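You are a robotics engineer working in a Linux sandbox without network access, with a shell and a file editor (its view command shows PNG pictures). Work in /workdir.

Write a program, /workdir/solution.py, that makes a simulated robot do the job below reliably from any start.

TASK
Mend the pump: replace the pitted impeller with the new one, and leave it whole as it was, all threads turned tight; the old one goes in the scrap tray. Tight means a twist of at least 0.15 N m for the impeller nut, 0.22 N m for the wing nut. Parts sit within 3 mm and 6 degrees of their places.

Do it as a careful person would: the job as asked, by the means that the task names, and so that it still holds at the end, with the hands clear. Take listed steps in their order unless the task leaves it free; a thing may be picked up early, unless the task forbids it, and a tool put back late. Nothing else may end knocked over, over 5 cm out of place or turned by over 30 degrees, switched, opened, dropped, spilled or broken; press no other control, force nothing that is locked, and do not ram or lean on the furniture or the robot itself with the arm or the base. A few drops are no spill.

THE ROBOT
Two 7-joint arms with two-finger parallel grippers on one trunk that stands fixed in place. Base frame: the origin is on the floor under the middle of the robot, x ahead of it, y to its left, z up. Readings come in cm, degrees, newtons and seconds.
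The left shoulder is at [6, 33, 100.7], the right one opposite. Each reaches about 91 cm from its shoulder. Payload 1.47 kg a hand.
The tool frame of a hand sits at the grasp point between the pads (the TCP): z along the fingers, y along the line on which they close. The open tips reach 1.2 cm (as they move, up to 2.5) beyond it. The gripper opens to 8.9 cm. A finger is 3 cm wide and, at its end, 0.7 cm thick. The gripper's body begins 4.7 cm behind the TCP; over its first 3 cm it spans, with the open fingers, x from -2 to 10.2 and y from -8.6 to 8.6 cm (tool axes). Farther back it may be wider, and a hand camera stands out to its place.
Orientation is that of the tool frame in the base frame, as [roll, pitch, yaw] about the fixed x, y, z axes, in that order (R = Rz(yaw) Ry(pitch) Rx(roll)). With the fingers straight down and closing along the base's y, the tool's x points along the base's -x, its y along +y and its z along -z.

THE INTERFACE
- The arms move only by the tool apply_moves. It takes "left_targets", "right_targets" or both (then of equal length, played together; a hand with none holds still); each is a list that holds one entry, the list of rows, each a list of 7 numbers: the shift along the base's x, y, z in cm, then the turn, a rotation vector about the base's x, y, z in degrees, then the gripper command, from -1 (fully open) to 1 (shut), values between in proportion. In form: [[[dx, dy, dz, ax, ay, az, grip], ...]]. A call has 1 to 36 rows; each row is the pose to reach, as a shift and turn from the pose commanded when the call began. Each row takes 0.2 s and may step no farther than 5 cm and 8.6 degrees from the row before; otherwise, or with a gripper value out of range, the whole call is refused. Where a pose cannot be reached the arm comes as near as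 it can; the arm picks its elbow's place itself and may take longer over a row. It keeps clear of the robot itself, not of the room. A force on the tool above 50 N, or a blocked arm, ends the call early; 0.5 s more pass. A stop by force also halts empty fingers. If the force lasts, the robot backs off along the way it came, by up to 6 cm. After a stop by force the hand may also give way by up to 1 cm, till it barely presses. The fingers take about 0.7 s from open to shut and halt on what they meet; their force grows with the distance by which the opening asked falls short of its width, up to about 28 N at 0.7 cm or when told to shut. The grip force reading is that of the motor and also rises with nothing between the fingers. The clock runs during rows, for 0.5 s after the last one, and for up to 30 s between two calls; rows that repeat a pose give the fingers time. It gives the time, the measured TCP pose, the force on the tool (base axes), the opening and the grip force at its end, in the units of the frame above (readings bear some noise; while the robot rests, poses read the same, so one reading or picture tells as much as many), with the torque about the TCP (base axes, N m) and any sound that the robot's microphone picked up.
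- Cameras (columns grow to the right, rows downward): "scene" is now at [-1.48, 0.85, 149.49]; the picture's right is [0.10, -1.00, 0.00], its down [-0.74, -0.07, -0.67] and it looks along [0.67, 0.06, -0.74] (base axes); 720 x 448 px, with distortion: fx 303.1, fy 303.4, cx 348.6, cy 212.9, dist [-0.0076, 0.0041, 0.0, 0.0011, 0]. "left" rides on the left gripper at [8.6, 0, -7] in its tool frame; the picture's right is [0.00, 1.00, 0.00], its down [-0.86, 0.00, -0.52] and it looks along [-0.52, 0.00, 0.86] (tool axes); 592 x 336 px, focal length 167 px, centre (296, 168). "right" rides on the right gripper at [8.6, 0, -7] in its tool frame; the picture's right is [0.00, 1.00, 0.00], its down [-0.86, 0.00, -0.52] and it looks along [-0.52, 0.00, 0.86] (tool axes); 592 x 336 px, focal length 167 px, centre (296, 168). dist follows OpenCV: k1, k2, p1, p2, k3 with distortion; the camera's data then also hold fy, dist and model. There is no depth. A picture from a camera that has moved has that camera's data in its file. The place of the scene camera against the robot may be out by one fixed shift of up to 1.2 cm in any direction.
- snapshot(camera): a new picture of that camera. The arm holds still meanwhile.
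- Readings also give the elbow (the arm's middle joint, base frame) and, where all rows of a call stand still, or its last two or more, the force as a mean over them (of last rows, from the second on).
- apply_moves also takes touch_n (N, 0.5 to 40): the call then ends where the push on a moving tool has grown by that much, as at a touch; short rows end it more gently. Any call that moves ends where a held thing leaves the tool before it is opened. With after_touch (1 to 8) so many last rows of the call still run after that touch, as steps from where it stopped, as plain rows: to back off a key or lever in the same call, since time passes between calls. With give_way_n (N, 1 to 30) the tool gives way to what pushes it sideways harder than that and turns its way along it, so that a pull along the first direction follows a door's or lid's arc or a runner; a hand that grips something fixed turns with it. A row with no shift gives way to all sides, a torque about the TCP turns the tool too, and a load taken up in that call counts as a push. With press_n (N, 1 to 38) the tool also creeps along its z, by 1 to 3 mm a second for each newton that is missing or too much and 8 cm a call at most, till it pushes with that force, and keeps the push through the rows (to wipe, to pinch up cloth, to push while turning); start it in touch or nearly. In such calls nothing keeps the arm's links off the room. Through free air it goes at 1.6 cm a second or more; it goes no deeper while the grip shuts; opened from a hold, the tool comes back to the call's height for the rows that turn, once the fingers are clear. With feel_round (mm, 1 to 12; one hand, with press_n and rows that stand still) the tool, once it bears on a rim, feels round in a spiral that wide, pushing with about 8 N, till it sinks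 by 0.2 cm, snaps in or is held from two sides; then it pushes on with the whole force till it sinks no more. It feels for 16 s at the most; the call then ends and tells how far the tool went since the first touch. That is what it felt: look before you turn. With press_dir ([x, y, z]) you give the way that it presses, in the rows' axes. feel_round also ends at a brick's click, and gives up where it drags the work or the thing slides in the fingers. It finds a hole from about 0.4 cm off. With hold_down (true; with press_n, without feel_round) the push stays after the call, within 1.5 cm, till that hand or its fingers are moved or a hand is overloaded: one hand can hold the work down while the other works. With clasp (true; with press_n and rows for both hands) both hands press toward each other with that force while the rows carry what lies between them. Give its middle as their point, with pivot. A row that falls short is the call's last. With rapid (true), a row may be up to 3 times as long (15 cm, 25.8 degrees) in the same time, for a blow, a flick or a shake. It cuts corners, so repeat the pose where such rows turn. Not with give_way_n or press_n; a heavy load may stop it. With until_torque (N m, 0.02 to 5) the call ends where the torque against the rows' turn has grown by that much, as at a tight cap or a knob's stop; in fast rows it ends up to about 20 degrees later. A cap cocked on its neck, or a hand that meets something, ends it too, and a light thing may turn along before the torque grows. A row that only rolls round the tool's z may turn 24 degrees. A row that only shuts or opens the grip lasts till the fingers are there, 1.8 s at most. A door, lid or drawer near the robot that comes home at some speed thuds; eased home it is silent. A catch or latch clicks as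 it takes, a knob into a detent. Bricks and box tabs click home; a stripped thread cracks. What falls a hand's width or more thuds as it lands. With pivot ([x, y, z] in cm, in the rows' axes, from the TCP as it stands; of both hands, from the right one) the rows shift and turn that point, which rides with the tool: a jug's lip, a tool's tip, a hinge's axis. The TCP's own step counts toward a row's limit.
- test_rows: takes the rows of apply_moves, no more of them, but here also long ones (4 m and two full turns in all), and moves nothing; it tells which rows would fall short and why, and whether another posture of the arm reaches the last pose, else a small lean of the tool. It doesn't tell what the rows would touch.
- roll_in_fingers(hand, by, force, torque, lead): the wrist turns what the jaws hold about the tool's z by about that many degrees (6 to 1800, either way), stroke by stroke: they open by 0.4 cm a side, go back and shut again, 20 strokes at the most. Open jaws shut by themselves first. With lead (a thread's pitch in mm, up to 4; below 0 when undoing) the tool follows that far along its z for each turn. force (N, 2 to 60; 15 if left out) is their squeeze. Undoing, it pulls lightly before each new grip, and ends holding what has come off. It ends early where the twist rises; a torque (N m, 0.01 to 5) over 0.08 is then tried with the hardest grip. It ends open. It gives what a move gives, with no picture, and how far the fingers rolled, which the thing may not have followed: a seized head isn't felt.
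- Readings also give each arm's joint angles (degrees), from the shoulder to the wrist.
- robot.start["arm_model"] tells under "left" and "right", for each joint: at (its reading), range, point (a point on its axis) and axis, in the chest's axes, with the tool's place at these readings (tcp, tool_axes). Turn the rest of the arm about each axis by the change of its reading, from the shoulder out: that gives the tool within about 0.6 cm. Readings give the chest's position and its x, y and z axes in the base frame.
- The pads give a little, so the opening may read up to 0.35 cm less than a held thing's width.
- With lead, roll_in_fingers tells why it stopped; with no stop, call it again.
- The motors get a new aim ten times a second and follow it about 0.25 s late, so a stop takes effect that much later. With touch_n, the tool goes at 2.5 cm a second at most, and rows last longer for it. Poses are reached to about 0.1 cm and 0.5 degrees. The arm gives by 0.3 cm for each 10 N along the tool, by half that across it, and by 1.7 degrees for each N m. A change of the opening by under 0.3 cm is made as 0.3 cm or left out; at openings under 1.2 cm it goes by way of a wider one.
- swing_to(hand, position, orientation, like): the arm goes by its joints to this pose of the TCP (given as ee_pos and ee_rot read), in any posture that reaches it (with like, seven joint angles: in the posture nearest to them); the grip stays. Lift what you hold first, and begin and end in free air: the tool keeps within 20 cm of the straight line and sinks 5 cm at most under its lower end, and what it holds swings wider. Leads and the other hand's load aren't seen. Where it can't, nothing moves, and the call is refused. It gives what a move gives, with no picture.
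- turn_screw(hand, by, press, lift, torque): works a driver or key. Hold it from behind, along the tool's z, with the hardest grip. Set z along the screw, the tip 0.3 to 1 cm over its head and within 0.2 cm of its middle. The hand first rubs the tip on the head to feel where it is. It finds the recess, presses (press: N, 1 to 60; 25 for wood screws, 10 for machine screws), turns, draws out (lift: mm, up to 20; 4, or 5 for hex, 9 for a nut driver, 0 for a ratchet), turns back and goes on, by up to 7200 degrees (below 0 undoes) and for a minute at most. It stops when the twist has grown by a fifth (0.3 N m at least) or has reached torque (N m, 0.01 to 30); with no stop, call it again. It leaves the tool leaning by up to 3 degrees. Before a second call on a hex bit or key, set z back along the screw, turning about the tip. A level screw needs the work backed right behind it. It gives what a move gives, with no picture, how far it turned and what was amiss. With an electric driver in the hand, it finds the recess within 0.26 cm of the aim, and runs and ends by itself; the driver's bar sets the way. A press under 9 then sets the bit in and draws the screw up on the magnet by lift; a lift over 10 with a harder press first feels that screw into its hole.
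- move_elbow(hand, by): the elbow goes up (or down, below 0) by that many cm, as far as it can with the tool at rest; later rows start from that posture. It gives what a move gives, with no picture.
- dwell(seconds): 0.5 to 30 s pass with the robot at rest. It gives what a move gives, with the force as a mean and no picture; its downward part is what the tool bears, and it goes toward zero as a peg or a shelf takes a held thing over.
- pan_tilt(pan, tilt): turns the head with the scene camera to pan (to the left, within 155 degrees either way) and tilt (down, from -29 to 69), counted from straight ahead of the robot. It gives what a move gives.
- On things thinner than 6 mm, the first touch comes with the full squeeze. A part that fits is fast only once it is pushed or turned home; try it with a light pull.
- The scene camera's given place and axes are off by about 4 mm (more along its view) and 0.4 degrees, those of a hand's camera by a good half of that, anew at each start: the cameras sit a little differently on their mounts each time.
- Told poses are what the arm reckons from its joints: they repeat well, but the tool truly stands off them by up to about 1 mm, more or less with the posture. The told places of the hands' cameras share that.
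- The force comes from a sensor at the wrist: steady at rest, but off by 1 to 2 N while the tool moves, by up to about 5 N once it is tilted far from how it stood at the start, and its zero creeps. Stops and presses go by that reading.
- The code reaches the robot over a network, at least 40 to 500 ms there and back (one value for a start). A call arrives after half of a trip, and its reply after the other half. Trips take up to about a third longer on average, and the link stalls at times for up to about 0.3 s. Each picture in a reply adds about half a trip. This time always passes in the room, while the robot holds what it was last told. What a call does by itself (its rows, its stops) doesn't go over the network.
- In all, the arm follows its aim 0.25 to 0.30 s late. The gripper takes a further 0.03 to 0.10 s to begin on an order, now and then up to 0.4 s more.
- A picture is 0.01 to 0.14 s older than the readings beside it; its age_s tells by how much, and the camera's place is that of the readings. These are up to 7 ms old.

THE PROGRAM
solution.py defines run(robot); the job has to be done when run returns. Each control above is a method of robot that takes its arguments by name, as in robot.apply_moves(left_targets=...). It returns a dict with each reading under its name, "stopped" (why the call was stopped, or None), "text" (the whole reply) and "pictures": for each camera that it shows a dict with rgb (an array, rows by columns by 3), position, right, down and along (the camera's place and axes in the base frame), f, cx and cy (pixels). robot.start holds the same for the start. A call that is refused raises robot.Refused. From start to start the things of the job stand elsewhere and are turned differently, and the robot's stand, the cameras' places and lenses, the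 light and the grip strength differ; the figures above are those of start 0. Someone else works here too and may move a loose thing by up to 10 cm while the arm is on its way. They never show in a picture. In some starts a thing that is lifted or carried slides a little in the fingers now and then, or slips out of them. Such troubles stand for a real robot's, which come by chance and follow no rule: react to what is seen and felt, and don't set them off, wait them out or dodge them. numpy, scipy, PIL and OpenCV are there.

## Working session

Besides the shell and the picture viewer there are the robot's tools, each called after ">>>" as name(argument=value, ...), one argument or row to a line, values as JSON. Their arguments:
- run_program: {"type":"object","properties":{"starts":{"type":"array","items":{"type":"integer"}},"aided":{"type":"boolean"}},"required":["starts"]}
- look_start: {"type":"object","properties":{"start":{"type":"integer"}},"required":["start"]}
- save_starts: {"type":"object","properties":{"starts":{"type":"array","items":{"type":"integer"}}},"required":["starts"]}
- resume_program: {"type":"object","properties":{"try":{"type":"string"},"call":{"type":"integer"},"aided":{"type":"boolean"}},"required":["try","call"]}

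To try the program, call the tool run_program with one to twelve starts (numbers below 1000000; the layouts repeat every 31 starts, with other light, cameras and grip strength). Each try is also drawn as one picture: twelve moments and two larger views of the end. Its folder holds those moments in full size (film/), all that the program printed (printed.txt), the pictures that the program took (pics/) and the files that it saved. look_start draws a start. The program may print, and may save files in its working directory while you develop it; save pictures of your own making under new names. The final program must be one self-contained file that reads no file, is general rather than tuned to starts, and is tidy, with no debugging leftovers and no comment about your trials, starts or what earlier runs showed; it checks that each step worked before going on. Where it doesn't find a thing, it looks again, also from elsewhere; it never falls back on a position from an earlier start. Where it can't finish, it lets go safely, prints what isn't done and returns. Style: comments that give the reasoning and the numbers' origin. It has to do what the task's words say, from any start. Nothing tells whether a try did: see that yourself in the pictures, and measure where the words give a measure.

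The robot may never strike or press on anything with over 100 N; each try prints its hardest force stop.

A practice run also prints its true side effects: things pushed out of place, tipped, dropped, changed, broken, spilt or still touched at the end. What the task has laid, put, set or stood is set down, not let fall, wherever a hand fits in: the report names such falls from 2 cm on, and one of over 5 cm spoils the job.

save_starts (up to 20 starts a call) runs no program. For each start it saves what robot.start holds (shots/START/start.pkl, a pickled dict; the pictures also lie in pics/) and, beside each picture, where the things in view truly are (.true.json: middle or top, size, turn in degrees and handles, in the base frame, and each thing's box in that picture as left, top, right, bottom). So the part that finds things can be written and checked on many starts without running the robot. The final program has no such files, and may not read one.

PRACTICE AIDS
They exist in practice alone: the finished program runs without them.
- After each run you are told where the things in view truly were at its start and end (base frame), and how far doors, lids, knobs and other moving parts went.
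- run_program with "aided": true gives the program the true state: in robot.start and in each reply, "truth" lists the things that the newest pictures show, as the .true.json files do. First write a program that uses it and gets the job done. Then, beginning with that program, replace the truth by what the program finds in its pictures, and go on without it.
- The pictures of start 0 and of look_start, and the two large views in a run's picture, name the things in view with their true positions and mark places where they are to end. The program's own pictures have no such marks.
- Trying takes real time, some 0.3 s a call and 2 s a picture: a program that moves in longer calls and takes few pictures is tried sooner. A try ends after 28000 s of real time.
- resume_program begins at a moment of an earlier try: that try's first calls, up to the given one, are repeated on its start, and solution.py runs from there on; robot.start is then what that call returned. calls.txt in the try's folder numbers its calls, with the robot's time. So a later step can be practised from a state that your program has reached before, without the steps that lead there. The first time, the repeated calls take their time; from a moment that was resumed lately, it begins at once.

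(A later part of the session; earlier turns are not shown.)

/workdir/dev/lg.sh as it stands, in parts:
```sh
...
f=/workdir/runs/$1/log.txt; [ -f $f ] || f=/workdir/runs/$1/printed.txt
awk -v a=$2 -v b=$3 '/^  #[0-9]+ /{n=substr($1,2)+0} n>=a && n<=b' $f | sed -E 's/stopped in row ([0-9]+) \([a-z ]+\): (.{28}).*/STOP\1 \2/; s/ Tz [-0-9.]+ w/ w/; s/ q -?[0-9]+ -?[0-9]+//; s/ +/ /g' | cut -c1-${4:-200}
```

```bash
cd /workdir; sed -n 1,330p src/5_job.py
```

```text
# ----------------------------------------------------------------------------------------------
# The job
# ----------------------------------------------------------------------------------------------

# A workbench's usual height. It only serves to aim the first look; the true one is felt.
USUAL_BENCH = 74.0
# With the TCP this high over the bench, the fingers and what they hold pass over the pump.
TRAVEL = 15.5
# Leaning the fingers outward adds about 0.4 cm of reach for each degree.
TILTS = (0, 5, 10, 15, 20, 25)
# The arm gives by this much under about 6 N: a pull that tells a free nut from one that is held.
PULL = 0.35
TRIES = 6


class Job:
    def __init__(self, robot):
        self.robot = robot
        self.hands = [Hand(robot, "left"), Hand(robot, "right")]
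        self.hand = self.hands[0]  # the one at work
        self.wing_nuts = [Part("wing nut", WING_NUT, (x, 0, 0.9, 0), width=1.6, opening=4.6, bite=0.3,
                               grip_yaw=0, thread=0.81, tight=0.22) for x in (-STUD_SPAN, STUD_SPAN)]
        self.cover = Part("cover", COVER, (0, 0, 0, 0), width=4.22, opening=5.5, bite=1.66, grip_yaw=90)
        self.nut = Part("impeller nut", NUT, (0, 0, 1, 0), width=2.2, opening=3.4, bite=0.3, thread=0.65, tight=0.15)
        self.old = Part("pitted impeller", OLD_IMPELLER, (0, 0, -1.6, 0), width=2.2, opening=3.8, bite=1.24)
        self.new = Part("new impeller", NEW_IMPELLER, (0, 0, -1.6, 0), width=2.2, opening=3.8, bite=1.24)
        self.parts = [*self.wing_nuts, self.cover, self.nut, self.old, self.new]
        self.bench = USUAL_BENCH
        self.pump = self.tray = self.map = None
        self.leaflet = np.empty((0, 3))

    def run(self):
        steps = [("find the pump, the tray and the new impeller", self.survey, None),
                 *[("take off a wing nut", self.take_off, nut) for nut in self.wing_nuts],
                 ("take off the cover", self.take_off, self.cover),
                 ("see how the impeller sits on its shaft", self.read_shaft, None),
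                 ("take off the impeller nut", self.take_off, self.nut),
                 ("put the pitted impeller in the scrap tray", self.scrap, self.old),
                 ("fit the new impeller", self.put_on, self.new),
                 ("tighten the impeller nut", self.screw_on, self.nut),
                 ("fit the cover", self.put_on, self.cover),
                 *[("tighten a wing nut", self.screw_on, nut) for nut in self.wing_nuts]]
        while steps and self.insist(*steps[0]):
            steps.pop(0)
        self.insist("take the hands away", self.withdraw, None)
        print("Not done: " + "; ".join(step[0] for step in steps) + "." if steps else "The pump is mended.")

    def insist(self, name, step, part):
        """Try a step until it has worked. After a trouble the part is set down and looked for anew."""
        for attempt in range(TRIES):
            try:
                if attempt:
                    self.let_go()
                if attempt and part:
                    self.search(part)
                step(part) if part else step()
                return True
            except (Trouble, self.robot.Refused) as trouble:
                print(f"Trouble in the step '{name}': {trouble}.")
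        return False

    def let_go(self):
        """Leave the working hand empty and high, with nothing let fall."""
        hand, part = self.hand, self.hand.part
        try:
            if part:
                self.park(hand, part)
        except Trouble:
            if hand.part:
                hand.feel_to(self.bench + 2, 5)
        hand.open(max(3.4, part.opening if part else hand.opening + 1.2 * (hand.grip == 1)))
        self.rise(hand)

    def withdraw(self):
        self.let_go()
        for hand in self.hands:
            self.rest(hand)

    # Getting about ----------------------------------------------------------------------------

    def rise(self, hand):
        if hand.aim[2] < self.bench + TRAVEL - 0.3:
            hand.glide([*hand.aim[:2], self.bench + TRAVEL])

    def rest(self, hand):
        """In front of its shoulder the hand is out of the other's way and out of the head's view."""
        if not hand.resting:
            self.rise(hand)
            place = hand.shoulder + [34, 5 * hand.sign, 2]
            hand.glide(place, hand.bearing(place) + np.clip(hand.yaw - hand.bearing(hand.aim), 30, 330), 0)
            hand.resting = True

    def travel(self, hand, place, yaw=None, tilt=0, height=TRAVEL):
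        """Go over a place. Without a yaw the wrist stays as it is, unless it is near its stop."""
        for other in self.hands:
            if other is not hand:
                self.rest(other)
        self.hand = hand
        self.rise(hand)
        if yaw is None:
            yaw = hand.bearing(place) + np.clip(hand.yaw - hand.bearing(hand.aim), 40, 320)
        if not hand.part and (hand.resting or hand.wound):
            # A swing may sag by 5 cm.
            hand.glide([*hand.aim[:2], max(hand.aim[2], self.bench + TRAVEL + 5)])
            hand.swing([place[0], place[1], self.bench + TRAVEL + 5], yaw, tilt)
        hand.glide([place[0], place[1], self.bench + height], yaw, tilt)

    def nearest(self, place, hands=None):
        return min(hands or self.hands, key=lambda hand: distance(hand.shoulder, place))

    def seat(self, part, hand=None):
        """The part's pose on the pump, for fine work as that hand has measured it."""
        pump = hand.pump if hand else self.pump
        return np.append(placed(part.seat[:3], pump), pump[3] + part.seat[3])

    def fitters(self, part):
        """The hands that can work upright over the part's seat, the nearest first."""
        seat = self.seat(part)
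        hands = sorted((hand for hand in self.hands if hand.pump is not None),
                       key=lambda hand: distance(hand.shoulder, seat))
        over = np.append(seat[:2], self.bench + TRAVEL)
        return hands[:1] + [hand for hand in hands[1:] if hand.shortfall(over, tool_rotation(0)) <= 0]

    def on_pump(self, part):
        return distance(part.pose, self.seat(part)) < 1 and part.pose[2] > self.bench + 3

    def in_tray(self, place):
        offset = Rotation.from_euler("z", -self.tray[3], degrees=True).apply([*(place[:2] - self.tray[:2]), 0])
        return abs(offset[0]) < 7 and abs(offset[1]) < 5.5

    def others(self, part):
        return [other for other in self.parts if other is not part and other.pose is not None]

    def stance(self, hand, part, foot, tilts=(0,), least=0.4):
        """The best TCP, yaw and tilt for taking or leaving the part there, or None if there is none.

        It has to be within reach and keep the hand at least that far from everything else. Room
        counts up to 3 cm; a tilt, a long turn and a wrist near its stop count against it.
        """
        points = np.vstack([placed(PUMP_BODY, self.pump), placed(TRAY_RIM, self.tray), self.leaflet,
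                            *[placed(np.vstack(other.shape.solids), other.pose) for other in self.others(part)]])
        free = hand.part is part or part.grip_yaw is None
        found = []
        for tilt in tilts:
            for yaw in hand.yaws(foot, hand.yaw, 15) if free else hand.yaws(foot, foot[3] + part.grip_yaw, 180):
                rotation = tool_rotation(yaw, tilt)
                tcp = foot[:3] - rotation.apply(hand.hold[:3]) if hand.part else part.grasp_point(foot, rotation)
                wrist = abs(yaw - hand.bearing(foot) - 180)
                if hand.shortfall(tcp + 4 * UP, rotation) > 0 or (tilt > 1 and wrist > 70):
                    continue
                gap = min(clearance(tcp + up * UP, rotation, part.opening, points) for up in (0, 3, 6))
                if gap >= least:
                    turn = abs(yaw - hand.yaw) / (30 if hand.part else 400)
                    merit = min(gap, 3) - tilt / 10 - turn - max(0, wrist - 130) / 40
                    found.append((merit, tcp, yaw, tilt))
        return max(found, key=lambda entry: entry[0])[1:] if found else None

    # Finding things ---------------------------------------------------------------------------

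    def overview(self):
        return View(self.robot.snapshot(camera="scene")["pictures"]["scene"])

    def overviews(self):
        """Pictures from the head with the arms aside: as it stands, then turned this way and that."""
        for hand in self.hands:
            self.rest(hand)
        yield self.overview()
        for pan in (-25, 25, 0):
            self.robot.pan_tilt(pan=pan, tilt=48)
            yield self.overview()

    def survey(self):
        for view in self.overviews():
            bench = BenchMap(view, self.bench)
            if self.pump is None and not any(self.measure_pump(place) for place in bench.pumps()[:2]):
                continue
            middle = np.array([*self.pump[:2], self.bench, 0])
            self.map = BenchMap(view, self.bench)
            self.leaflet = self.map.leaflet(middle)
            score, pose = match(view, TRAY, middle, 50)
            if score > 0.4:
                self.tray = pose
                score, pose = match(view, NEW_IMPELLER, middle, 50)
                if score > 0.4:
                    self.new.pose = pose
                else:
                    self.search(self.new)
                return
        raise Trouble("the pump or the tray is not to be seen")

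    def measure_pump(self, place):
        """Find the pump's cover near that place, feel its height and measure it with each arm that is needed."""
        hand = self.nearest(place)
        self.travel(hand, place, height=24)
        view = hand.look()
        _, pose = max((match(view, COVER, np.array([*place, self.bench + PUMP_HEIGHT + up, 90]), 8)
                       for up in (-6, -3, 0, 3, 6)), key=lambda found: found[0])
        pose, quality, _ = fit([view], COVER, pose, [1, 1, 2, 8])
        if quality < 0.4:
            return False
        self.bench = pose[2] - PUMP_HEIGHT
        views = self.look_round(hand, pose)
        pose, _, _ = fit(views, COVER, pose, [1, 1, 1, 5], hand.mount)
        # A camera can't tell its own height on the hand from the pump's, so the fingertips feel for the boss.
        hand.open(3.0)
        level = pose[2] + BOSS_TOP + finger_reach(3.0)
        hand.glide([*pose[:2], level + 1.5])
        if not hand.feel_to(level - 1.2, 3):
            raise Trouble("the fingers did not meet the cover")
        pose[2] = hand.aim[2] - finger_reach(hand.opening) - BOSS_TOP
        self.bench = pose[2] - PUMP_HEIGHT
        self.calibrate(hand, views, pose, 0.0)
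        for nut in self.wing_nuts:
            other = self.nearest(placed(nut.seat[:3], pose))
            if other.pump is None:
                self.calibrate(other, self.look_round(other, pose), hand.pump, 0.05)
        self.pump = hand.pump
        for part in self.others(self.new) or self.parts[:-1]:
            part.pose = self.seat(part)
        return True

    def look_round(self, hand, pose):
        """Views from four sides. A camera's error turns with the wrist, the pump does not."""
        hand.open(FULL_OPENING)
        turns = sorted((45, 135, 225, 315), reverse=bool(hand.yaw - hand.bearing(hand.aim) > 180))
        views = []
        for turn in turns:
            self.travel(hand, pose, hand.bearing(pose) + turn, height=TRAVEL + 0.5)
            views.append(hand.look())
        return views

    def calibrate(self, hand, views, pose, height_error):
        pose, quality, mount = fit(views, COVER, pose, [0.5, 0.5, height_error, 3], hand.mount)
        if quality < 0.5:
            raise Trouble("the views of the cover do not agree")
        hand.pump, hand.mount = pose, mount

    def read_shaft(self):
        """The shaft's six sides are hidden, but the old impeller's vanes tell how they lie."""
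        hand = self.fitters(self.old)[0]
        seat = self.seat(self.old, hand)
        views = []
        for turn in sorted((70, 160), key=lambda turn: abs(hand.bearing(seat) + turn - hand.yaw)):
            self.travel(hand, seat, hand.bearing(seat) + turn)
            views.append(hand.look())
        yaw, score = vane_yaw(views, seat)
        if score < 1.2:
            raise Trouble("its vanes are not to be made out")
        self.old.seat[3] = self.new.seat[3] = yaw - hand.pump[3]

    def taken(self, part):
        """Places on the bench where something else stands that might be taken for the part."""
        return [(self.pump, 6.5)] + [(other.pose, other.shape.radius) for other in self.others(part)
                                     if other.shape.colour == part.shape.colour and not self.on_pump(other)]

    def sight(self, view, part, near, radius):
        """The part's pose if the view shows it standing on the bench within radius of near, else None."""
        score, pose = match(view, part.shape, near, radius, self.taken(part))
        if score < 0.2:
            return None
        pose[2] = self.bench + TRAY_FLOOR * self.in_tray(pose)
        pose, quality, _ = fit([view], part.shape, pose, [0.5, 0.5, 0, 8 * bool(part.shape.period)])
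        return pose if quality > 0.4 else None

    def sight_on_pump(self, hand, view, part):
        """The part's pose if the view shows it on its seat or higher up on its stud or shaft, else None."""
        found = [(0.35, None)]
        for up in np.arange(0, max(part.thread, STUD_TOP - part.seat[2] - 0.4) + 0.2, 0.4):
            near = np.append(self.seat(part, hand)[:3] + up * UP, part.pose[3])
            score, pose = match(view, part.shape, near, 0.1)
            if score > 0.2:
                pose, quality, _ = fit([view], part.shape, np.append(near[:3], pose[3]),
                                       [0.03, 0.03, 0.4, 8 * bool(part.shape.period)])
                found.append((quality, pose))
        return max(found, key=lambda entry: entry[0])[1]

    def resight(self, hand, part, radius):
        """See the part again. Gives how far it is from where it was thought to be."""
        pose = self.sight(hand.look(), part, part.pose, radius)
        if pose is None:
            raise Trouble("it is not where it was")
        moved, part.pose = distance(pose, part.pose), pose
        return moved

    def search(self, part):
        """Look for a part: under the hand, on its seat, where the head sees its like, then all over."""
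        yaw = 0 if part.pose is None else part.pose[3]
        for hand, place in self.haunts(part, yaw):
            self.travel(hand, place)
            hand.open(FULL_OPENING)
            view = hand.look()
            pose = None
            if part.pose is not None and hand.pump is not None and distance(hand.aim, self.seat(part)) < 2:
                pose = self.sight_on_pump(hand, view, part)
            if pose is None:
                pose = self.sight(view, part, np.array([*hand.aim[:2], self.bench, yaw]), 13)
            if pose is not None:
                part.pose = pose
                return
        raise Trouble("it is not to be found")

    def haunts(self, part, yaw):
        if not self.hand.resting:
            yield self.hand, self.hand.aim
        yield self.fitters(part)[0], self.seat(part)
        view, avoid = next(self.overviews()), self.taken(part)
        for _ in range(3):
            _, pose = match(view, part.shape, np.array([*self.pump[:2], self.bench, yaw]), 40, avoid)
            avoid.append((pose, 8))
            yield self.nearest(pose), pose
        for y in (-48, -32, -16, 0, 16, 32, 48):
            for x in (-10, 4) if y % 32 else (4, -10):
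                place = self.pump[:2] + [x, y]
                yield self.nearest(place), place

    # Taking and leaving loose parts -----------------------------------------------------------

    def pick_up(self, hand, part, tilts=(0,)):
        """Take a loose part. Someone may move it meanwhile, so it is seen again at each stage of the way."""
        for _ in range(4):
            stance = self.stance(hand, part, part.pose, tilts)
            if stance is None:
                break
            tcp, yaw, tilt = stance
            self.travel(hand, tcp, yaw, tilt)
            hand.open(part.opening)
            if self.resight(hand, part, 13) > 1.5:
                continue
```

```bash
cd /workdir; sed -n 331,800p src/5_job.py
```

```text
            # Down to where the tips are still over every part, then by feel, then a last small correction.
            for up, radius, slack in ((4.5, 13, 0.8), (0, 3, 0.5), (None, 0, 0)):
                if part.grip_yaw is not None:
                    yaw += wrap(part.pose[3] + part.grip_yaw - yaw, 180)
                tcp = part.grasp_point(part.pose, tool_rotation(yaw, tilt))
                hand.glide(tcp + UP * (0 if up is None else 4.5), yaw)
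                if up is None:
                    hand.close(part)
                    hand.carry(part, part.pose)
                    self.rise(hand)
                    return
                if (up == 0 and hand.feel_to(tcp[2], 6, step=0.45)) or self.resight(hand, part, radius) > slack:
                    break
        raise Trouble("the hand found no way to it")

    def fetch(self, part, hands):
        """Get a loose part into one of these hands, held upright. If none gets at it, it is brought nearer."""
        hand = next((hand for hand in hands if self.stance(hand, part, part.pose)), None)
        if hand is None:
            able = [hand for hand in self.hands if self.stance(hand, part, part.pose, TILTS)]
            helper, hand = self.nearest(part.pose, able), hands[0]
            self.pick_up(helper, part, TILTS)
            self.park(helper, part, hand)
        self.pick_up(hand, part)
        return hand

    def park(self, hand, part, taker=None):
        """Set the held part on the nearest bare spot of the bench from which the taker can get it."""
        self.rise(hand)
        view = self.overview()
        score, tray = match(view, TRAY, self.tray, 14)
        if score > 0.4 and distance(tray, self.tray) > 3:
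            self.tray = tray
        bench = BenchMap(view, self.bench, self.map)
        places = bench.places[::3, ::3].reshape(-1, 2)
        room = bench.room(places)
        # The head's picture is off by up to 2 cm, and may miss small parts or those behind the arm.
        for pose, radius in [(self.pump, 8.7), *[(point, 1) for point in placed(TRAY_RIM, self.tray)],
                             *[(other.pose, other.shape.radius + 2) for other in self.others(part)]]:
            room = np.minimum(room, np.linalg.norm(places - pose[:2], axis=1) - radius)
        for margin in (3, 2, 1):
            spots = places[room >= part.shape.radius + margin]
            for spot in sorted(spots, key=lambda spot: distance(spot, hand.aim) + 0.3 * distance(spot, hand.shoulder)):
                foot = np.array([*spot, self.bench, 0])
                if (taker or hand).shortfall(foot[:3] + 8 * UP, tool_rotation(0)) > -2:
                    continue
                stance = self.stance(hand, part, foot, (hand.tilt,), least=0.8 * margin)
                if stance and (not taker or self.stance(taker, part, foot, least=0.6 * margin)):
                    return self.set_down(hand, part, stance, self.bench)
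        raise Trouble("there is no room to set it down")

    def set_down(self, hand, part, stance, floor):
        tcp, yaw, tilt = stance
        self.travel(hand, tcp, yaw, tilt)
        hand.glide(tcp + 4.5 * UP)
        # The force reading wavers by 2 N on the move, so an early stop is tried again, harder. A part that
        # has slid in the fingers lands a little early; anything that could be in the way is higher than that.
        if all(hand.feel_to(tcp[2] - 0.6, force) and hand.aim[2] > tcp[2] + 1.4 for force in (2.5, 5)):
            raise Trouble("something is in the way")
        part.pose = hand.carried_pose()
        part.pose[2] = floor
        hand.open(part.opening)
        hand.glide(hand.aim + 5 * UP)
        self.resight(hand, part, 4)

    # Taking the pump apart --------------------------------------------------------------------

    def grasp_on_pump(self, hand, part, wrist):
        """Close on a part that is on its seat or thread, with the wrist as near as may be to that angle."""
        seat = self.seat(part, hand)
        yaw = hand.bearing(seat) + wrist
        if part.grip_yaw is not None:
            yaw += wrap(part.pose[3] + part.grip_yaw - yaw, 180)
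        self.travel(hand, seat, yaw)
        hand.open(part.opening)
        pose = self.sight_on_pump(hand, hand.look(), part)
        if pose is None:
            raise Trouble("it is not on the pump")
        if part.grip_yaw is not None:
            yaw += wrap(pose[3] + part.grip_yaw - yaw, 180)
        # Sight gives the height only roughly; a part that is about down is quite down.
        part.pose = np.array([*seat[:2], seat[2] if pose[2] < seat[2] + 0.3 else pose[2], pose[3]])
        tcp = part.grasp_point(part.pose, tool_rotation(yaw))
        hand.glide([*tcp[:2], min(hand.aim[2], tcp[2] + 3.5)], yaw)
        if hand.feel_to(tcp[2], 6, step=0.45) and hand.aim[2] > tcp[2] + 0.4:
            raise Trouble("the fingers met something on the way down")
        hand.close(part)

    def lift_off(self, hand, part):
        """Draw a part straight up until it is clear of the studs and the shaft."""
        if part.thread:
            self.grasp_on_pump(hand, part, 140 if part.grip_yaw is not None else 60)
            self.unscrew(hand, part)
        else:
            self.grasp_on_pump(hand, part, np.clip(hand.yaw - hand.bearing(hand.aim), 120, 240))
            hand.carry(part, part.pose)
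            if hand.feel_to(hand.aim[2] + self.pump[2] + STUD_TOP + 0.5 - part.pose[2], 20, step=0.45):
                hand.part = None
                raise Trouble("it sticks")
        self.rise(hand)

    def regrip(self, hand, part, angle):
        """Let go of a nut, roll back by that angle and take it again where its thread has brought it."""
        shift = part.grasp_point(part.pose, tool_rotation(0)) - hand.aim
        wide = grip_for(part.opening)
        hand.play([[0, 0, 0, 0, 0, 0, wide], [*shift, 0, 0, 0, wide],
                   *[[*shift, *row[3:6], wide] for row in hand.roll(angle)], [*shift, 0, 0, angle, 1]])
        hand.check_grip(part)

    def unscrew(self, hand, part):
        """Undo a nut stroke by stroke, pulling lightly in each: when nothing holds against that, it is free."""
        seat = self.seat(part, hand)
        sweep = 240 if part.grip_yaw is None else 180
        for _ in range(round(part.thread / LEAD / sweep) + 10):
            angle = min(sweep, hand.bearing(seat) + 300 - hand.yaw)
            hand.play(hand.roll(angle, angle * LEAD + PULL))
            part.pose[2] = min(part.pose[2] + angle * LEAD, seat[2] + part.thread)
            part.pose[3] += angle
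            if hand.pull < 2:
                hand.carry(part, part.pose + [0, 0, PULL, 0])
                if not hand.feel_to(hand.aim[2] + 1.2, 4):
                    return
                hand.part = None
            self.regrip(hand, part, -sweep)
        raise Trouble("it does not come off its thread")

    def take_off(self, part):
        if self.on_pump(part):
            hand = self.fitters(part)[0]
            self.lift_off(hand, part)
            self.park(hand, part)

    def tray_stance(self, hand, part):
        """How to set the held impeller in the tray: in its middle, or off it by what room there is."""
        for tilts in ((0,), TILTS if hand is self.nearest(self.tray) else TILTS[:3]):
            for share in (0, 0.5, 1):
                feet = placed(box((-2.6, 2.6), (-1.1, 1.1), (0,)) * share + TRAY_FLOOR * UP, self.tray)
                foot = min(feet, key=lambda foot: distance(foot, hand.shoulder))
                stance = self.stance(hand, part, foot, tilts, least=0.8)
                if stance:
                    return stance
        return None

    def scrap(self, part):
        if self.on_pump(part):
            hand = self.nearest(self.tray, self.fitters(part))
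            self.lift_off(hand, part)
        elif self.in_tray(part.pose):
            return
        else:
            hand = self.fetch(part, [self.nearest(self.tray)])
        for _ in range(5):
            stance = self.tray_stance(hand, part)
            if stance is None and hand is not self.nearest(self.tray):
                self.park(hand, part, self.nearest(self.tray))
                return self.scrap(part)
            if stance is None:
                raise Trouble("the tray is out of reach")
            # The tray is loose too: it has to be where it was when the hand has come over it.
            self.travel(hand, *stance)
            view = hand.look()
            view.hide(part.shape, hand.carried_pose())
            score, pose = match(view, TRAY, self.tray, 14)
            if score < 0.4:
                score, pose = match(self.overview(), TRAY, self.tray, 40)
            if score < 0.4:
                raise Trouble("the tray is not to be seen")
            moved, self.tray = distance(pose, self.tray), pose
            stance = self.tray_stance(hand, part)
            if moved < 2 and stance:
                self.set_down(hand, part, stance, self.bench + TRAY_FLOOR)
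                if self.in_tray(part.pose):
                    return
                break
        raise Trouble("it is not in the tray")

    # Putting it together ----------------------------------------------------------------------

    def measure_hold(self, hand, part):
        """See how the part lies in the fingers now: it may have slid."""
        view, pose = hand.look(), hand.carried_pose()
        seen, quality, _ = fit([view], part.shape, pose, [0.15, 0.05, 0.4, 5 * bool(part.shape.period)])
        if quality > 0.4:
            pose = seen
        elif not part.thread:
            raise Trouble("it sits askew in the fingers")
        if part is self.new:
            pose[3], score = vane_yaw([view], pose)
            if score < 1.2:
                raise Trouble("its vanes are not to be made out")
        hand.carry(part, pose)

    def offer(self, hand, part, yaw):
        """Bring the held part just over its stud or shaft. Gives the TCP's height when it is seated."""
        seat = self.seat(part, hand)
        tcp = seat[:3] - tool_rotation(yaw).apply(hand.hold[:3])
        hand.glide([*tcp[:2], tcp[2] - seat[2] + hand.pump[2] + STUD_TOP + 0.8], yaw, 0)
        return tcp[2]

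    def put_on(self, part):
        """Fit the cover over its studs or the impeller on its shaft."""
        if self.on_pump(part):
            hand = self.fitters(part)[0]
            self.lift_off(hand, part)
        else:
            hand = self.fetch(part, self.fitters(part))
        seat = self.seat(part, hand)
        # The cover goes back the way round that it was; the impeller fits in six ways.
        yaws = hand.yaws(seat, seat[3] - hand.hold[3], 60 if part is self.new else 360)
        if not len(yaws):
            yaws = hand.yaws(seat, seat[3] - hand.hold[3], 180)
        self.travel(hand, seat, min(yaws, key=lambda yaw: abs(yaw - hand.yaw) + abs(yaw - hand.bearing(seat) - 180)))
        for _ in range(3):
            self.measure_hold(hand, part)
            yaw = hand.yaw + wrap(seat[3] - hand.carried_pose()[3], 60)
            level = self.offer(hand, part, yaw)
            hand.feel_to(level - 0.3, 6)
            if hand.aim[2] > level + 0.3:
                hand.feel_round()
                hand.glide(tilt=0)
                hand.feel_to(level - 0.3, 6)
            if hand.aim[2] < level + 0.3:
                part.pose = seat
                return self.inspect(hand, part)
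            hand.feel_to(self.bench + TRAVEL, 20, step=0.45)
        raise Trouble("it does not go down")

    def catch_thread(self, hand, part):
        """Set the held nut on its stud and turn it under a light push until a pull no longer lifts it."""
        seat = self.seat(part, hand)
        yaw = hand.bearing(seat) + 300
        self.travel(hand, seat, yaw)
        for attempt in range(4):
            self.measure_hold(hand, part)
            level = self.offer(hand, part, yaw)
            if not hand.feel_to(level + part.thread - 0.6, 3, step=0.15):
                raise Trouble("it did not meet its stud")
            if attempt:
                hand.feel_round()
            hand.play(hand.roll(-240, -0.1 - 240 * LEAD))
            part.pose = np.array([*seat[:2], seat[2] + part.thread - 0.1 - 240 * LEAD, hand.carried_pose()[3]])
            hand.play(hand.roll(0, 0.1 + PULL))
            if hand.pull > 2:
                hand.part = None
                hand.glide(hand.aim - PULL * UP, tilt=0)
                return
            hand.glide(hand.aim + 1.5 * UP, tilt=0)
            hand.glide(yaw=yaw)
        raise Trouble("its thread does not catch")

    def tighten(self, hand, part):
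        """Turn on in small steps, reading the twist at rest, up to 1.45 times that asked. Gives the most reached."""
        hand.open(part.opening)
        zero, most = hand.read("ft_torque")[2], 0.0
        self.regrip(hand, part, 180 * (hand.yaw - hand.bearing(hand.aim) < 140))
        for _ in range(20):
            hand.play(hand.roll(-4, step=2))
            part.pose[3] -= 4
            most = max(most, hand.read("ft_torque")[2] - zero)
            if most >= 1.45 * part.tight:
                break
        return most

    def screw_on(self, part):
        if self.on_pump(part):
            hand = self.fitters(part)[0]
            self.grasp_on_pump(hand, part, 220)
        else:
            hand = self.fetch(part, self.fitters(part))
            self.catch_thread(hand, part)
        seat = self.seat(part, hand)
        sweep = 240 if part.grip_yaw is None else 180
        for _ in range(round(part.thread / LEAD / sweep) + 8):
            if hand.yaw - hand.bearing(seat) < 140:
                self.regrip(hand, part, min(sweep, hand.bearing(seat) + 320 - hand.yaw))
            yaw = hand.yaw
            angle = max(-sweep, hand.bearing(seat) + 60 - yaw)
            # Fast rows overrun a stop by up to 20 degrees, so the last two turns go slowly.
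            step = 10 if part.pose[2] < seat[2] + 720 * LEAD else 22.5
            stopped = hand.play(hand.roll(angle, angle * LEAD, step), until_torque=0.08)
            part.pose[2] = max(seat[2], part.pose[2] + (hand.yaw - yaw) * LEAD)
            part.pose[3] += hand.yaw - yaw
            if stopped and self.tighten(hand, part) >= part.tight + 0.02:
                return self.inspect(hand, part)
        raise Trouble("it does not come tight")

    def inspect(self, hand, part):
        """Let go of a fitted part and see that it is down on its seat."""
        seat = self.seat(part, hand)
        hand.open(part.opening)
        hand.glide(hand.aim + 3.5 * UP)
        pose = self.sight_on_pump(hand, hand.look(), part)
        if pose is None or abs(pose[2] - seat[2]) > 0.3:
            raise Trouble("it is not down on its seat")
        part.pose = pose


def run(robot):
    Job(robot).run()
```

View /workdir/start0/pics/000_scene.png

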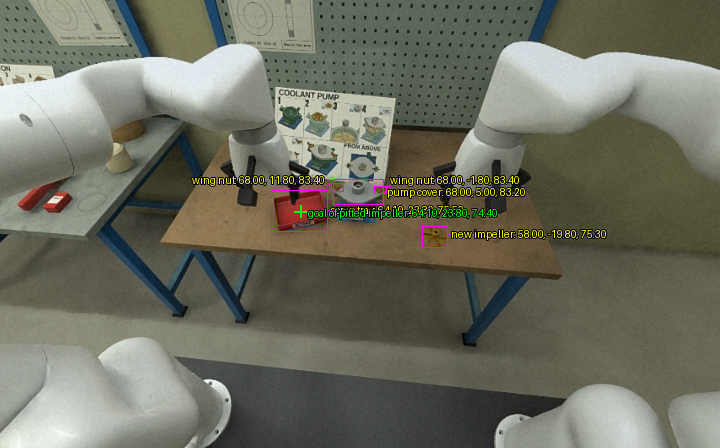

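```bash
cd /workdir; ls runs/018_start2 | head -20; ls runs/018_start2 | wc -l; for r in runs/018_*; do echo == $r; grep -a -E "^Trouble|^Not done|^The pump|^END|CRASH" $r/printed.txt | cut -c1-150 | uniq -c; done; cat dev/vz.py; ls dev
```

```text
calls.txt
film
film.png
pics
printed.txt
solution.py
v001.pkl
v002.pkl
v003.pkl
v004.pkl
v005.pkl
v006.pkl
v007.pkl
v008.pkl
v009.pkl
v010.pkl
v011.pkl
v012.pkl
v013.pkl
v014.pkl
60
== runs/018_start10
      5 Trouble in the step 'tighten the impeller nut': it is not where it was.
      1 Trouble in the step 'tighten the impeller nut': the hand found no way to it.
      1 Not done: tighten the impeller nut; fit the cover; tighten a wing nut; tighten a wing nut.
      1 END t 562.4
== runs/018_start11
      1 Trouble in the step 'take off a wing nut': it slipped out of the fingers.
      1 Trouble in the step 'tighten a wing nut': it slipped out of the fingers.
      1 The pump is mended.
      1 END t 1091.3
== runs/018_start12
      1 The pump is mended.
      1 END t 977.0
== runs/018_start13
      4 Trouble in the step 'fit the new impeller': its vanes are not to be made out.
      1 Trouble in the step 'fit the new impeller': the hand found no way to it.
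      1 Trouble in the step 'fit the new impeller': its vanes are not to be made out.
      1 Not done: fit the new impeller; tighten the impeller nut; fit the cover; tighten a wing nut; tighten a wing nut.
      1 END t 722.5
== runs/018_start14
      1 The pump is mended.
      1 END t 1040.5
== runs/018_start2
      1 Trouble in the step 'take off a wing nut': it slipped out of the fingers.
      1 The pump is mended.
      1 END t 1017.8
== runs/018_start3
      1 The pump is mended.
      1 END t 956.6
== runs/018_start4
      1 The pump is mended.
      1 END t 1011.7
== runs/018_start5
      1 The pump is mended.
      1 END t 941.6
== runs/018_start7
      1 Trouble in the step 'fit the new impeller': it is not down on its seat.
      1 The pump is mended.
      1 END t 931.8
== runs/018_start8
      1 The pump is mended.
      1 END t 1024.6
== runs/018_start9
      1 Trouble in the step 'tighten a wing nut': it slipped out of the fingers.
      2 Trouble in the step 'tighten a wing nut': the hand found no way to it.
      1 Trouble in the step 'tighten a wing nut': it slipped out of the fingers.
      2 Trouble in the step 'tighten a wing nut': the hand found no way to it.
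      1 Not done: tighten a wing nut; tighten a wing nut.
      1 END t 867.5
import numpy as np, cv2, pickle, glob
from scipy.spatial.transform import Rotation as Rot
np.set_printoptions(precision=3,suppress=True,linewidth=200)
def load(path):
    d=pickle.load(open(path if path.endswith('.pkl') else '/workdir/runs/'+path+'.pkl','rb')); return d
class V:
    def __init__(s,p,dm=None):
        s.rgb=p['rgb']; s.pos=np.array(p['position'],float)
        s.R=np.array([p['right'],p['down'],p['along']],float).T
        u,_,vt=np.linalg.svd(s.R); s.R=u@vt
        s.f=p['f']; s.cx=p['cx']; s.cy=p['cy']
        if dm is not None:
            s.pos=s.pos+s.R@dm[:3]; s.R=s.R@Rot.from_rotvec(dm[3:],degrees=True).as_matrix()
    def proj(s,P):
        q=(np.asarray(P,float)-s.pos)@s.R
        return np.stack([s.cx+s.f*q[...,0]/q[...,2],s.cy+s.f*q[...,1]/q[...,2]],-1)
    def ortho(s,c,z,half,res=0.02,yaw=0):
        a=np.arange(-half,half,res); X,Y=np.meshgrid(a,-a)
        cs,sn=np.cos(np.radians(yaw)),np.sin(np.radians(yaw))
        P=np.stack([c[0]+cs*X-sn*Y,c[1]+sn*X+cs*Y,np.full_like(X,z)],-1); uv=s.proj(P).astype(np.float32)
        return cv2.remap(s.rgb,uv[...,0],uv[...,1],cv2.INTER_CUBIC)
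def tru(d,name):
    return [x for x in (d['truth'] or []) if x['name']==name and 'centre' in x]
def mont(ims,nc,fn='/workdir/m.png'):
    ims=list(ims)
    while len(ims)%nc: ims.append(ims[0]*0)
    cv2.imwrite(fn,np.vstack([np.hstack(ims[i:i+nc]) for i in range(0,len(ims),nc)])[:,:,::-1])
def grid(im,half,res,step=1):
    im=im.copy(); n=im.shape[0]
    for k in np.arange(-int(half),int(half)+.01,step):
        for j in np.arange(-int(half),int(half)+.01,step):
            cv2.circle(im,(int(round((k+half)/res)),int(round((half-j)/res))),1,(0,255,255) if (k or j) else (255,0,255),-1)
    return im
def crop(name,P,half=60,k=5,dm=None,pts=None):
    d=load(name); v=V(d['pic'],dm); uv=v.proj(P)
    M=np.array([[k,0,(half-uv[0])*k],[0,k,(half-uv[1])*k]],float)
    im=cv2.warpAffine(v.rgb,M,(2*half*k,2*half*k),flags=cv2.INTER_CUBIC)
    im=(255*(im/255.)**0.8).astype(np.uint8)
    if pts is not None:
        for q in v.proj(pts): cv2.circle(im,(int((q[0]+half-uv[0])*k),int((q[1]+half-uv[1])*k)),1,(0,255,255),-1)
    cv2.putText(im,name,(5,18),0,0.5,(255,255,0),1); return im
dims.py
e2.py
env.py
hook.py
imp.pkl
lg.sh
mounts.pkl
shapes0.py
sub.py
t1.py
t10.py
t11.py
t12.py
t13.py
t14.py
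t15.py
t16.py
t2.py
t3.py
t4.py
t5.py
t6.py
t7.py
t8.py
t9.py
vz.py
```

```bash
cd /workdir; for r in runs/017_start0 runs/018_start2 runs/018_start9 runs/018_start11; do echo == $r; grep -a -n -B5 -A4 "slipped out" $r/printed.txt | cut -c1-230 | sed -E 's/ Tz [-0-9.]+ w/ w/; s/ +/ /g'; done
```

```text
== runs/017_start0
288- T impeller nut [68.1, 5.2] foot 86.7 yaw 30.0 tilt 0
289- #168 VIEW 23 take_off>park>overview
290- match v23 TRAY near [ 64.85 23.38 74.04 -67.5 ] r14 -> 0.83 [ 64.85 23.72 74.04 -67.5 ]
291- #169 468 take_off>park>set_down>travel l n26 [ -6.45 -0.54 0. -135. ] -> [65.95, 4.92, 89.52] [179.9, 0.1, 51.8] F[-0.3, -0.3, 0.0] w 0.0 g 23.1 q -104 102 stopped in row 11 (left hand): the held thing left
292- T impeller nut [65.5, 4.3] foot 79.9 yaw -91.0 tilt 90
293:Trouble in the step 'take off the impeller nut': it slipped out of the fingers.
294- #170 469 let_go l n1 [0. 0. 0. 0.] -> [65.95, 4.94, 89.49] [180.0, 0.1, 51.8] F[-0.2, -0.1, 0.4] w 3.4 g 0.1 q -104 102 
295- #171 470 search>travel l n1 [0. 0. 0.01 0. ] -> [65.95, 4.94, 89.49] [180.0, 0.1, 51.8] F[0.0, -0.2, 0.2] w 3.4 g 0.1 q -104 102 
296- #172 elbow {'hand': 'left', 'by': 15} [173.7, -57.5, -120.2, 64.6, -47.4, 81.3, 97.7]
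297- #173 473 search l n1 [0. 0. 0. 0.] -> [65.95, 4.97, 89.52] [180.0, 0.1, 51.8] F[-0.3, -0.4, 0.1] w 8.87 g 0.1 q -120 98 
--
378- fit v31 NEW_IMPELLER from [ 57.87 -19.66 74.04 0. ] -> [ 57.84 -19.65 74.04 0. ] q 0.98 
379- #209 530 put_on>fetch>pick_up r n1 [ 0.06 0. -0.01 -0. ] -> [57.93, -19.68, 77.78] [180.0, -0.1, -105.0] F[1.0, 0.7, -0.1] w 3.77 g 0.1 q -13 113 
380- #210 531 put_on>fetch>pick_up r n1 [0. 0. 0. 0.] -> [57.92, -19.68, 77.77] [180.0, -0.1, -105.0] F[0.8, 0.9, 0.0] w 2.11 g 28.2 q -13 113 
381- #211 533 put_on>fetch>pick_up>rise r n5 [ 0. 0. 11.8 -0. ] -> [57.83, -19.64, 87.74] [180.0, -0.1, -105.0] F[0.9, 0.7, -0.4] w 0.0 g 22.4 q -16 115 stopped in row 4 (right hand): the held thing left the tool; th
382- T new impeller [57.7, -19.8] foot 74.0 yaw -60.0 tilt 0
383:Trouble in the step 'fit the new impeller': it slipped out of the fingers.
384- #212 534 let_go r n1 [0. 0. 0. 0.] -> [57.87, -19.62, 87.76] [180.0, -0.1, -105.0] F[0.9, 0.8, -0.1] w 3.4 g 0.0 q -16 115 
385- #213 535 let_go>rise r n1 [0. 0. 1.79 0. ] -> [57.78, -19.66, 89.46] [-179.9, -0.1, -105.0] F[1.0, 0.8, -0.1] w 3.4 g 0.0 q -16 116 
386- #214 536 search>travel r n1 [0. 0. 0. 0.] -> [57.82, -19.63, 89.55] [180.0, -0.1, -105.0] F[0.9, 0.7, -0.1] w 3.4 g 0.1 q -16 116 
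387- #215 538 search r n1 [0. 0. 0. 0.] -> [57.82, -19.63, 89.55] [180.0, -0.1, -105.0] F[1.0, 0.9, -0.1] w 8.87 g 0.1 q -16 116 
== runs/018_start2
178- T wing nut [68.0, 6.9] foot 83.5 yaw 90.0 tilt 0
179- #110 303 take_off>lift_off>unscrew l n5 [0. 0. 1.2 0. ] {'touch_n': 4} -> [68.0, 6.75, 87.34] [179.8, 0.1, 89.8] F[0.3, 0.2, 0.0] w 1.6 g 26.0 q -30 102 
180- T wing nut [68.0, 6.9] foot 84.6 yaw 90.0 tilt 0
181- #111 304 take_off>lift_off>rise l n1 [ 0. 0. 2.08 -0. ] -> [67.96, 6.76, 89.5] [179.9, 0.0, 89.8] F[0.5, -0.3, 0.1] w 0.0 g 21.4 q -30 102 stopped in row 1 (left hand): the held thing left the tool; the comm
182- T wing nut [68.0, 6.8] foot 83.0 yaw 89.0 tilt 0
183:Trouble in the step 'take off a wing nut': it slipped out of the fingers.
184- #112 306 let_go l n1 [0. 0. 0. 0.] -> [67.96, 6.76, 89.5] [179.9, 0.0, 89.8] F[0.4, 0.0, 0.0] w 3.4 g 0.0 q -30 102 
185- #113 307 search>travel l n1 [ 0. 0. -0.01 -0. ] -> [67.96, 6.76, 89.5] [179.9, 0.0, 89.8] F[0.6, 0.1, 0.2] w 3.4 g 0.0 q -30 102 
186- #114 308 search l n1 [0. 0. 0. 0.] -> [67.96, 6.76, 89.5] [179.9, 0.0, 89.8] F[0.6, -0.1, 0.2] w 8.88 g 0.0 q -30 102 
187- #115 VIEW 15 search
== runs/018_start9
579- #316 709 screw_on>fetch>pick_up r n1 [-0. -0. -0.02 -0.61] -> [62.53, -14.06, 76.87] [-179.9, -0.1, -97.7] F[-0.9, 0.3, -0.3] w 4.64 g 0.0 q -8 112 
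580- #317 710 screw_on>fetch>pick_up r n1 [0. 0. 0. 0.] -> [62.53, -14.05, 76.85] [-179.9, -0.1, -97.7] F[-0.7, 0.5, -0.4] w 1.56 g 28.2 q -8 112 
581- T wing nut [62.5, -14.1] foot 74.0 yaw -97.0 tilt 0
582- #318 712 screw_on>fetch>pick_up>rise r n5 [ 0. 0. 12.73 0. ] -> [62.51, -14.12, 89.6] [-179.8, -0.1, -97.7] F[-0.4, 0.2, -0.7] w 0.0 g 22.8 q -10 113 stopped in row 5 (right hand): the held thing left the tool
583- T wing nut [62.4, -13.5] foot 73.6 yaw -115.0 tilt 26
584:Trouble in the step 'tighten a wing nut': it slipped out of the fingers.
585- #319 714 let_go r n1 [0. 0. 0. 0.] -> [62.51, -14.12, 89.61] [-179.8, -0.1, -97.7] F[-0.4, 0.0, -0.5] w 3.41 g 0.0 q -10 113 
586- T wing nut [61.5, -13.7] foot 74.0 yaw -158.0 tilt 0
587- #320 715 search>travel r n1 [ 0. 0. -0.03 0. ] -> [62.51, -14.12, 89.61] [-179.8, -0.1, -97.7] F[-0.4, 0.2, -0.5] w 3.41 g 0.0 q -10 113 
588- #321 716 search r n1 [0. 0. 0. 0.] -> [62.51, -14.12, 89.61] [-179.8, -0.1, -97.7] F[-0.5, 0.2, -0.5] w 8.88 g 0.0 q -10 113 
--
685- fit v61 WING_NUT from [ 59.51 -14.04 74.08 2182.3 ] -> [ 59.55 -14.01 74.08 2181.99] q 0.95 
686- #375 795 screw_on>fetch>pick_up r n1 [-0.07 0.01 -0.01 -0.31] -> [58.7, -14.33, 77.25] [-179.9, -20.0, 21.7] F[-0.7, 0.2, -0.5] w 4.56 g 0.0 q 7 6 
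687- #376 796 screw_on>fetch>pick_up r n1 [0. 0. 0. 0.] -> [58.69, -14.34, 77.24] [-179.9, -20.0, 21.8] F[-0.8, 0.2, -0.4] w 1.44 g 27.7 q 8 6 
688- #377 798 screw_on>fetch>pick_up>rise r n5 [ 0. 0. 12.37 0. ] -> [58.76, -14.29, 88.74] [-179.9, -20.1, 21.7] F[-1.0, 0.6, 0.0] w 0.0 g 22.5 q 14 0 stopped in row 5 (right hand): the held thing left the tool;
689- T wing nut [59.8, -14.1] foot 74.0 yaw -148.0 tilt 0
690:Trouble in the step 'tighten a wing nut': it slipped out of the fingers.
691- #378 799 let_go r n1 [0. 0. 0. 0.] -> [58.77, -14.28, 88.79] [-179.9, -20.1, 21.8] F[-0.9, 0.7, 0.0] w 3.41 g 0.0 q 14 0 
692- #379 800 let_go>rise r n1 [0. 0. 0.83 0. ] -> [58.72, -14.3, 89.55] [-179.9, -20.0, 21.8] F[-1.2, 0.2, -0.6] w 3.41 g 0.0 q 14 -0 
693- #380 802 search>travel r n4 [ 0. 0. 0. -0.] -> [58.71, -14.37, 89.6] [-179.8, 0.1, 21.9] F[-0.5, 0.3, -0.2] w 3.41 g 0.1 q 14 1 
694- #381 803 search r n1 [0. 0. 0. 0.] -> [58.72, -14.34, 89.62] [-179.8, 0.1, 21.9] F[-0.5, 0.4, -0.1] w 8.88 g 0.1 q 14 1 
== runs/018_start11
175- T wing nut [68.0, 6.9] foot 83.4 yaw 85.0 tilt 0
176- #106 319 take_off>lift_off>unscrew l n5 [0. 0. 1.2 0. ] {'touch_n': 4} -> [67.99, 6.9, 87.48] [179.8, 0.2, 90.1] F[0.2, -0.1, -0.4] w 1.56 g 28.3 q -22 105 
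177- T wing nut [68.0, 6.9] foot 84.7 yaw 85.0 tilt 0
178- #107 321 take_off>lift_off>rise l n1 [ 0. 0. 2.07 -0. ] -> [68.01, 6.9, 89.45] [179.8, 0.2, 90.1] F[0.3, -0.7, -0.2] w 0.0 g 21.1 q -22 105 stopped in row 1 (left hand): the held thing left the tool; the comm
179- T wing nut [68.0, 6.8] foot 83.0 yaw 82.0 tilt 0
180:Trouble in the step 'take off a wing nut': it slipped out of the fingers.
181- #108 322 let_go l n1 [0. 0. 0. 0.] -> [68.02, 6.9, 89.46] [179.9, 0.2, 90.1] F[0.1, -0.7, -0.2] w 3.4 g 0.0 q -22 105 
182- #109 323 search>travel l n1 [0. 0. 0.09 0. ] -> [68.03, 6.9, 89.61] [179.8, 0.2, 90.1] F[0.4, -0.2, -0.4] w 3.4 g 0.1 q -22 105 
183- #110 325 search l n1 [0. 0. 0. 0.] -> [68.03, 6.9, 89.61] [179.9, 0.2, 90.1] F[0.5, -0.4, -0.6] w 8.88 g 0.0 q -22 105 
184- #111 VIEW 15 search
--
563- fit v47 WING_NUT from [ 65.54 -15.57 74.04 2256.94] -> [ 65.54 -15.56 74.04 2256.66] q 0.83 
564- #311 769 screw_on>fetch>pick_up r n1 [-0.03 0.07 -0.03 -0.28] -> [65.6, -15.52, 76.71] [-179.9, 0.0, -83.4] F[-0.2, -0.2, -0.3] w 4.65 g 0.1 q -12 93 
565- #312 771 screw_on>fetch>pick_up r n1 [0. 0. 0. 0.] -> [65.59, -15.53, 76.7] [-179.9, 0.0, -83.4] F[-0.4, -0.2, -0.3] w 1.61 g 27.8 q -12 93 
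566- #313 773 screw_on>fetch>pick_up>rise r n5 [ 0. 0. 12.73 0. ] -> [65.59, -15.53, 89.55] [-179.8, 0.1, -83.4] F[-0.7, 0.2, 0.4] w 0.0 g 20.4 q -14 95 stopped in row 5 (right hand): the held thing left the tool
567- T wing nut [64.7, -16.0] foot 74.0 yaw -71.0 tilt 0
568:Trouble in the step 'tighten a wing nut': it slipped out of the fingers.
569- #314 774 let_go r n1 [0. 0. 0. 0.] -> [65.59, -15.55, 89.5] [-179.9, 0.0, -83.4] F[-0.3, 0.3, 0.0] w 3.4 g 0.0 q -14 95 
570- #315 776 search>travel r n1 [ 0. 0. -0.01 -0. ] -> [65.59, -15.55, 89.5] [-179.9, 0.0, -83.4] F[-0.6, 0.2, -0.4] w 3.4 g 0.1 q -14 95 
571- #316 777 search r n1 [0. 0. 0. 0.] -> [65.59, -15.55, 89.5] [-179.9, 0.0, -83.4] F[-0.3, 0.2, -0.4] w 8.88 g 0.0 q -14 95 
572- #317 VIEW 48 search
```

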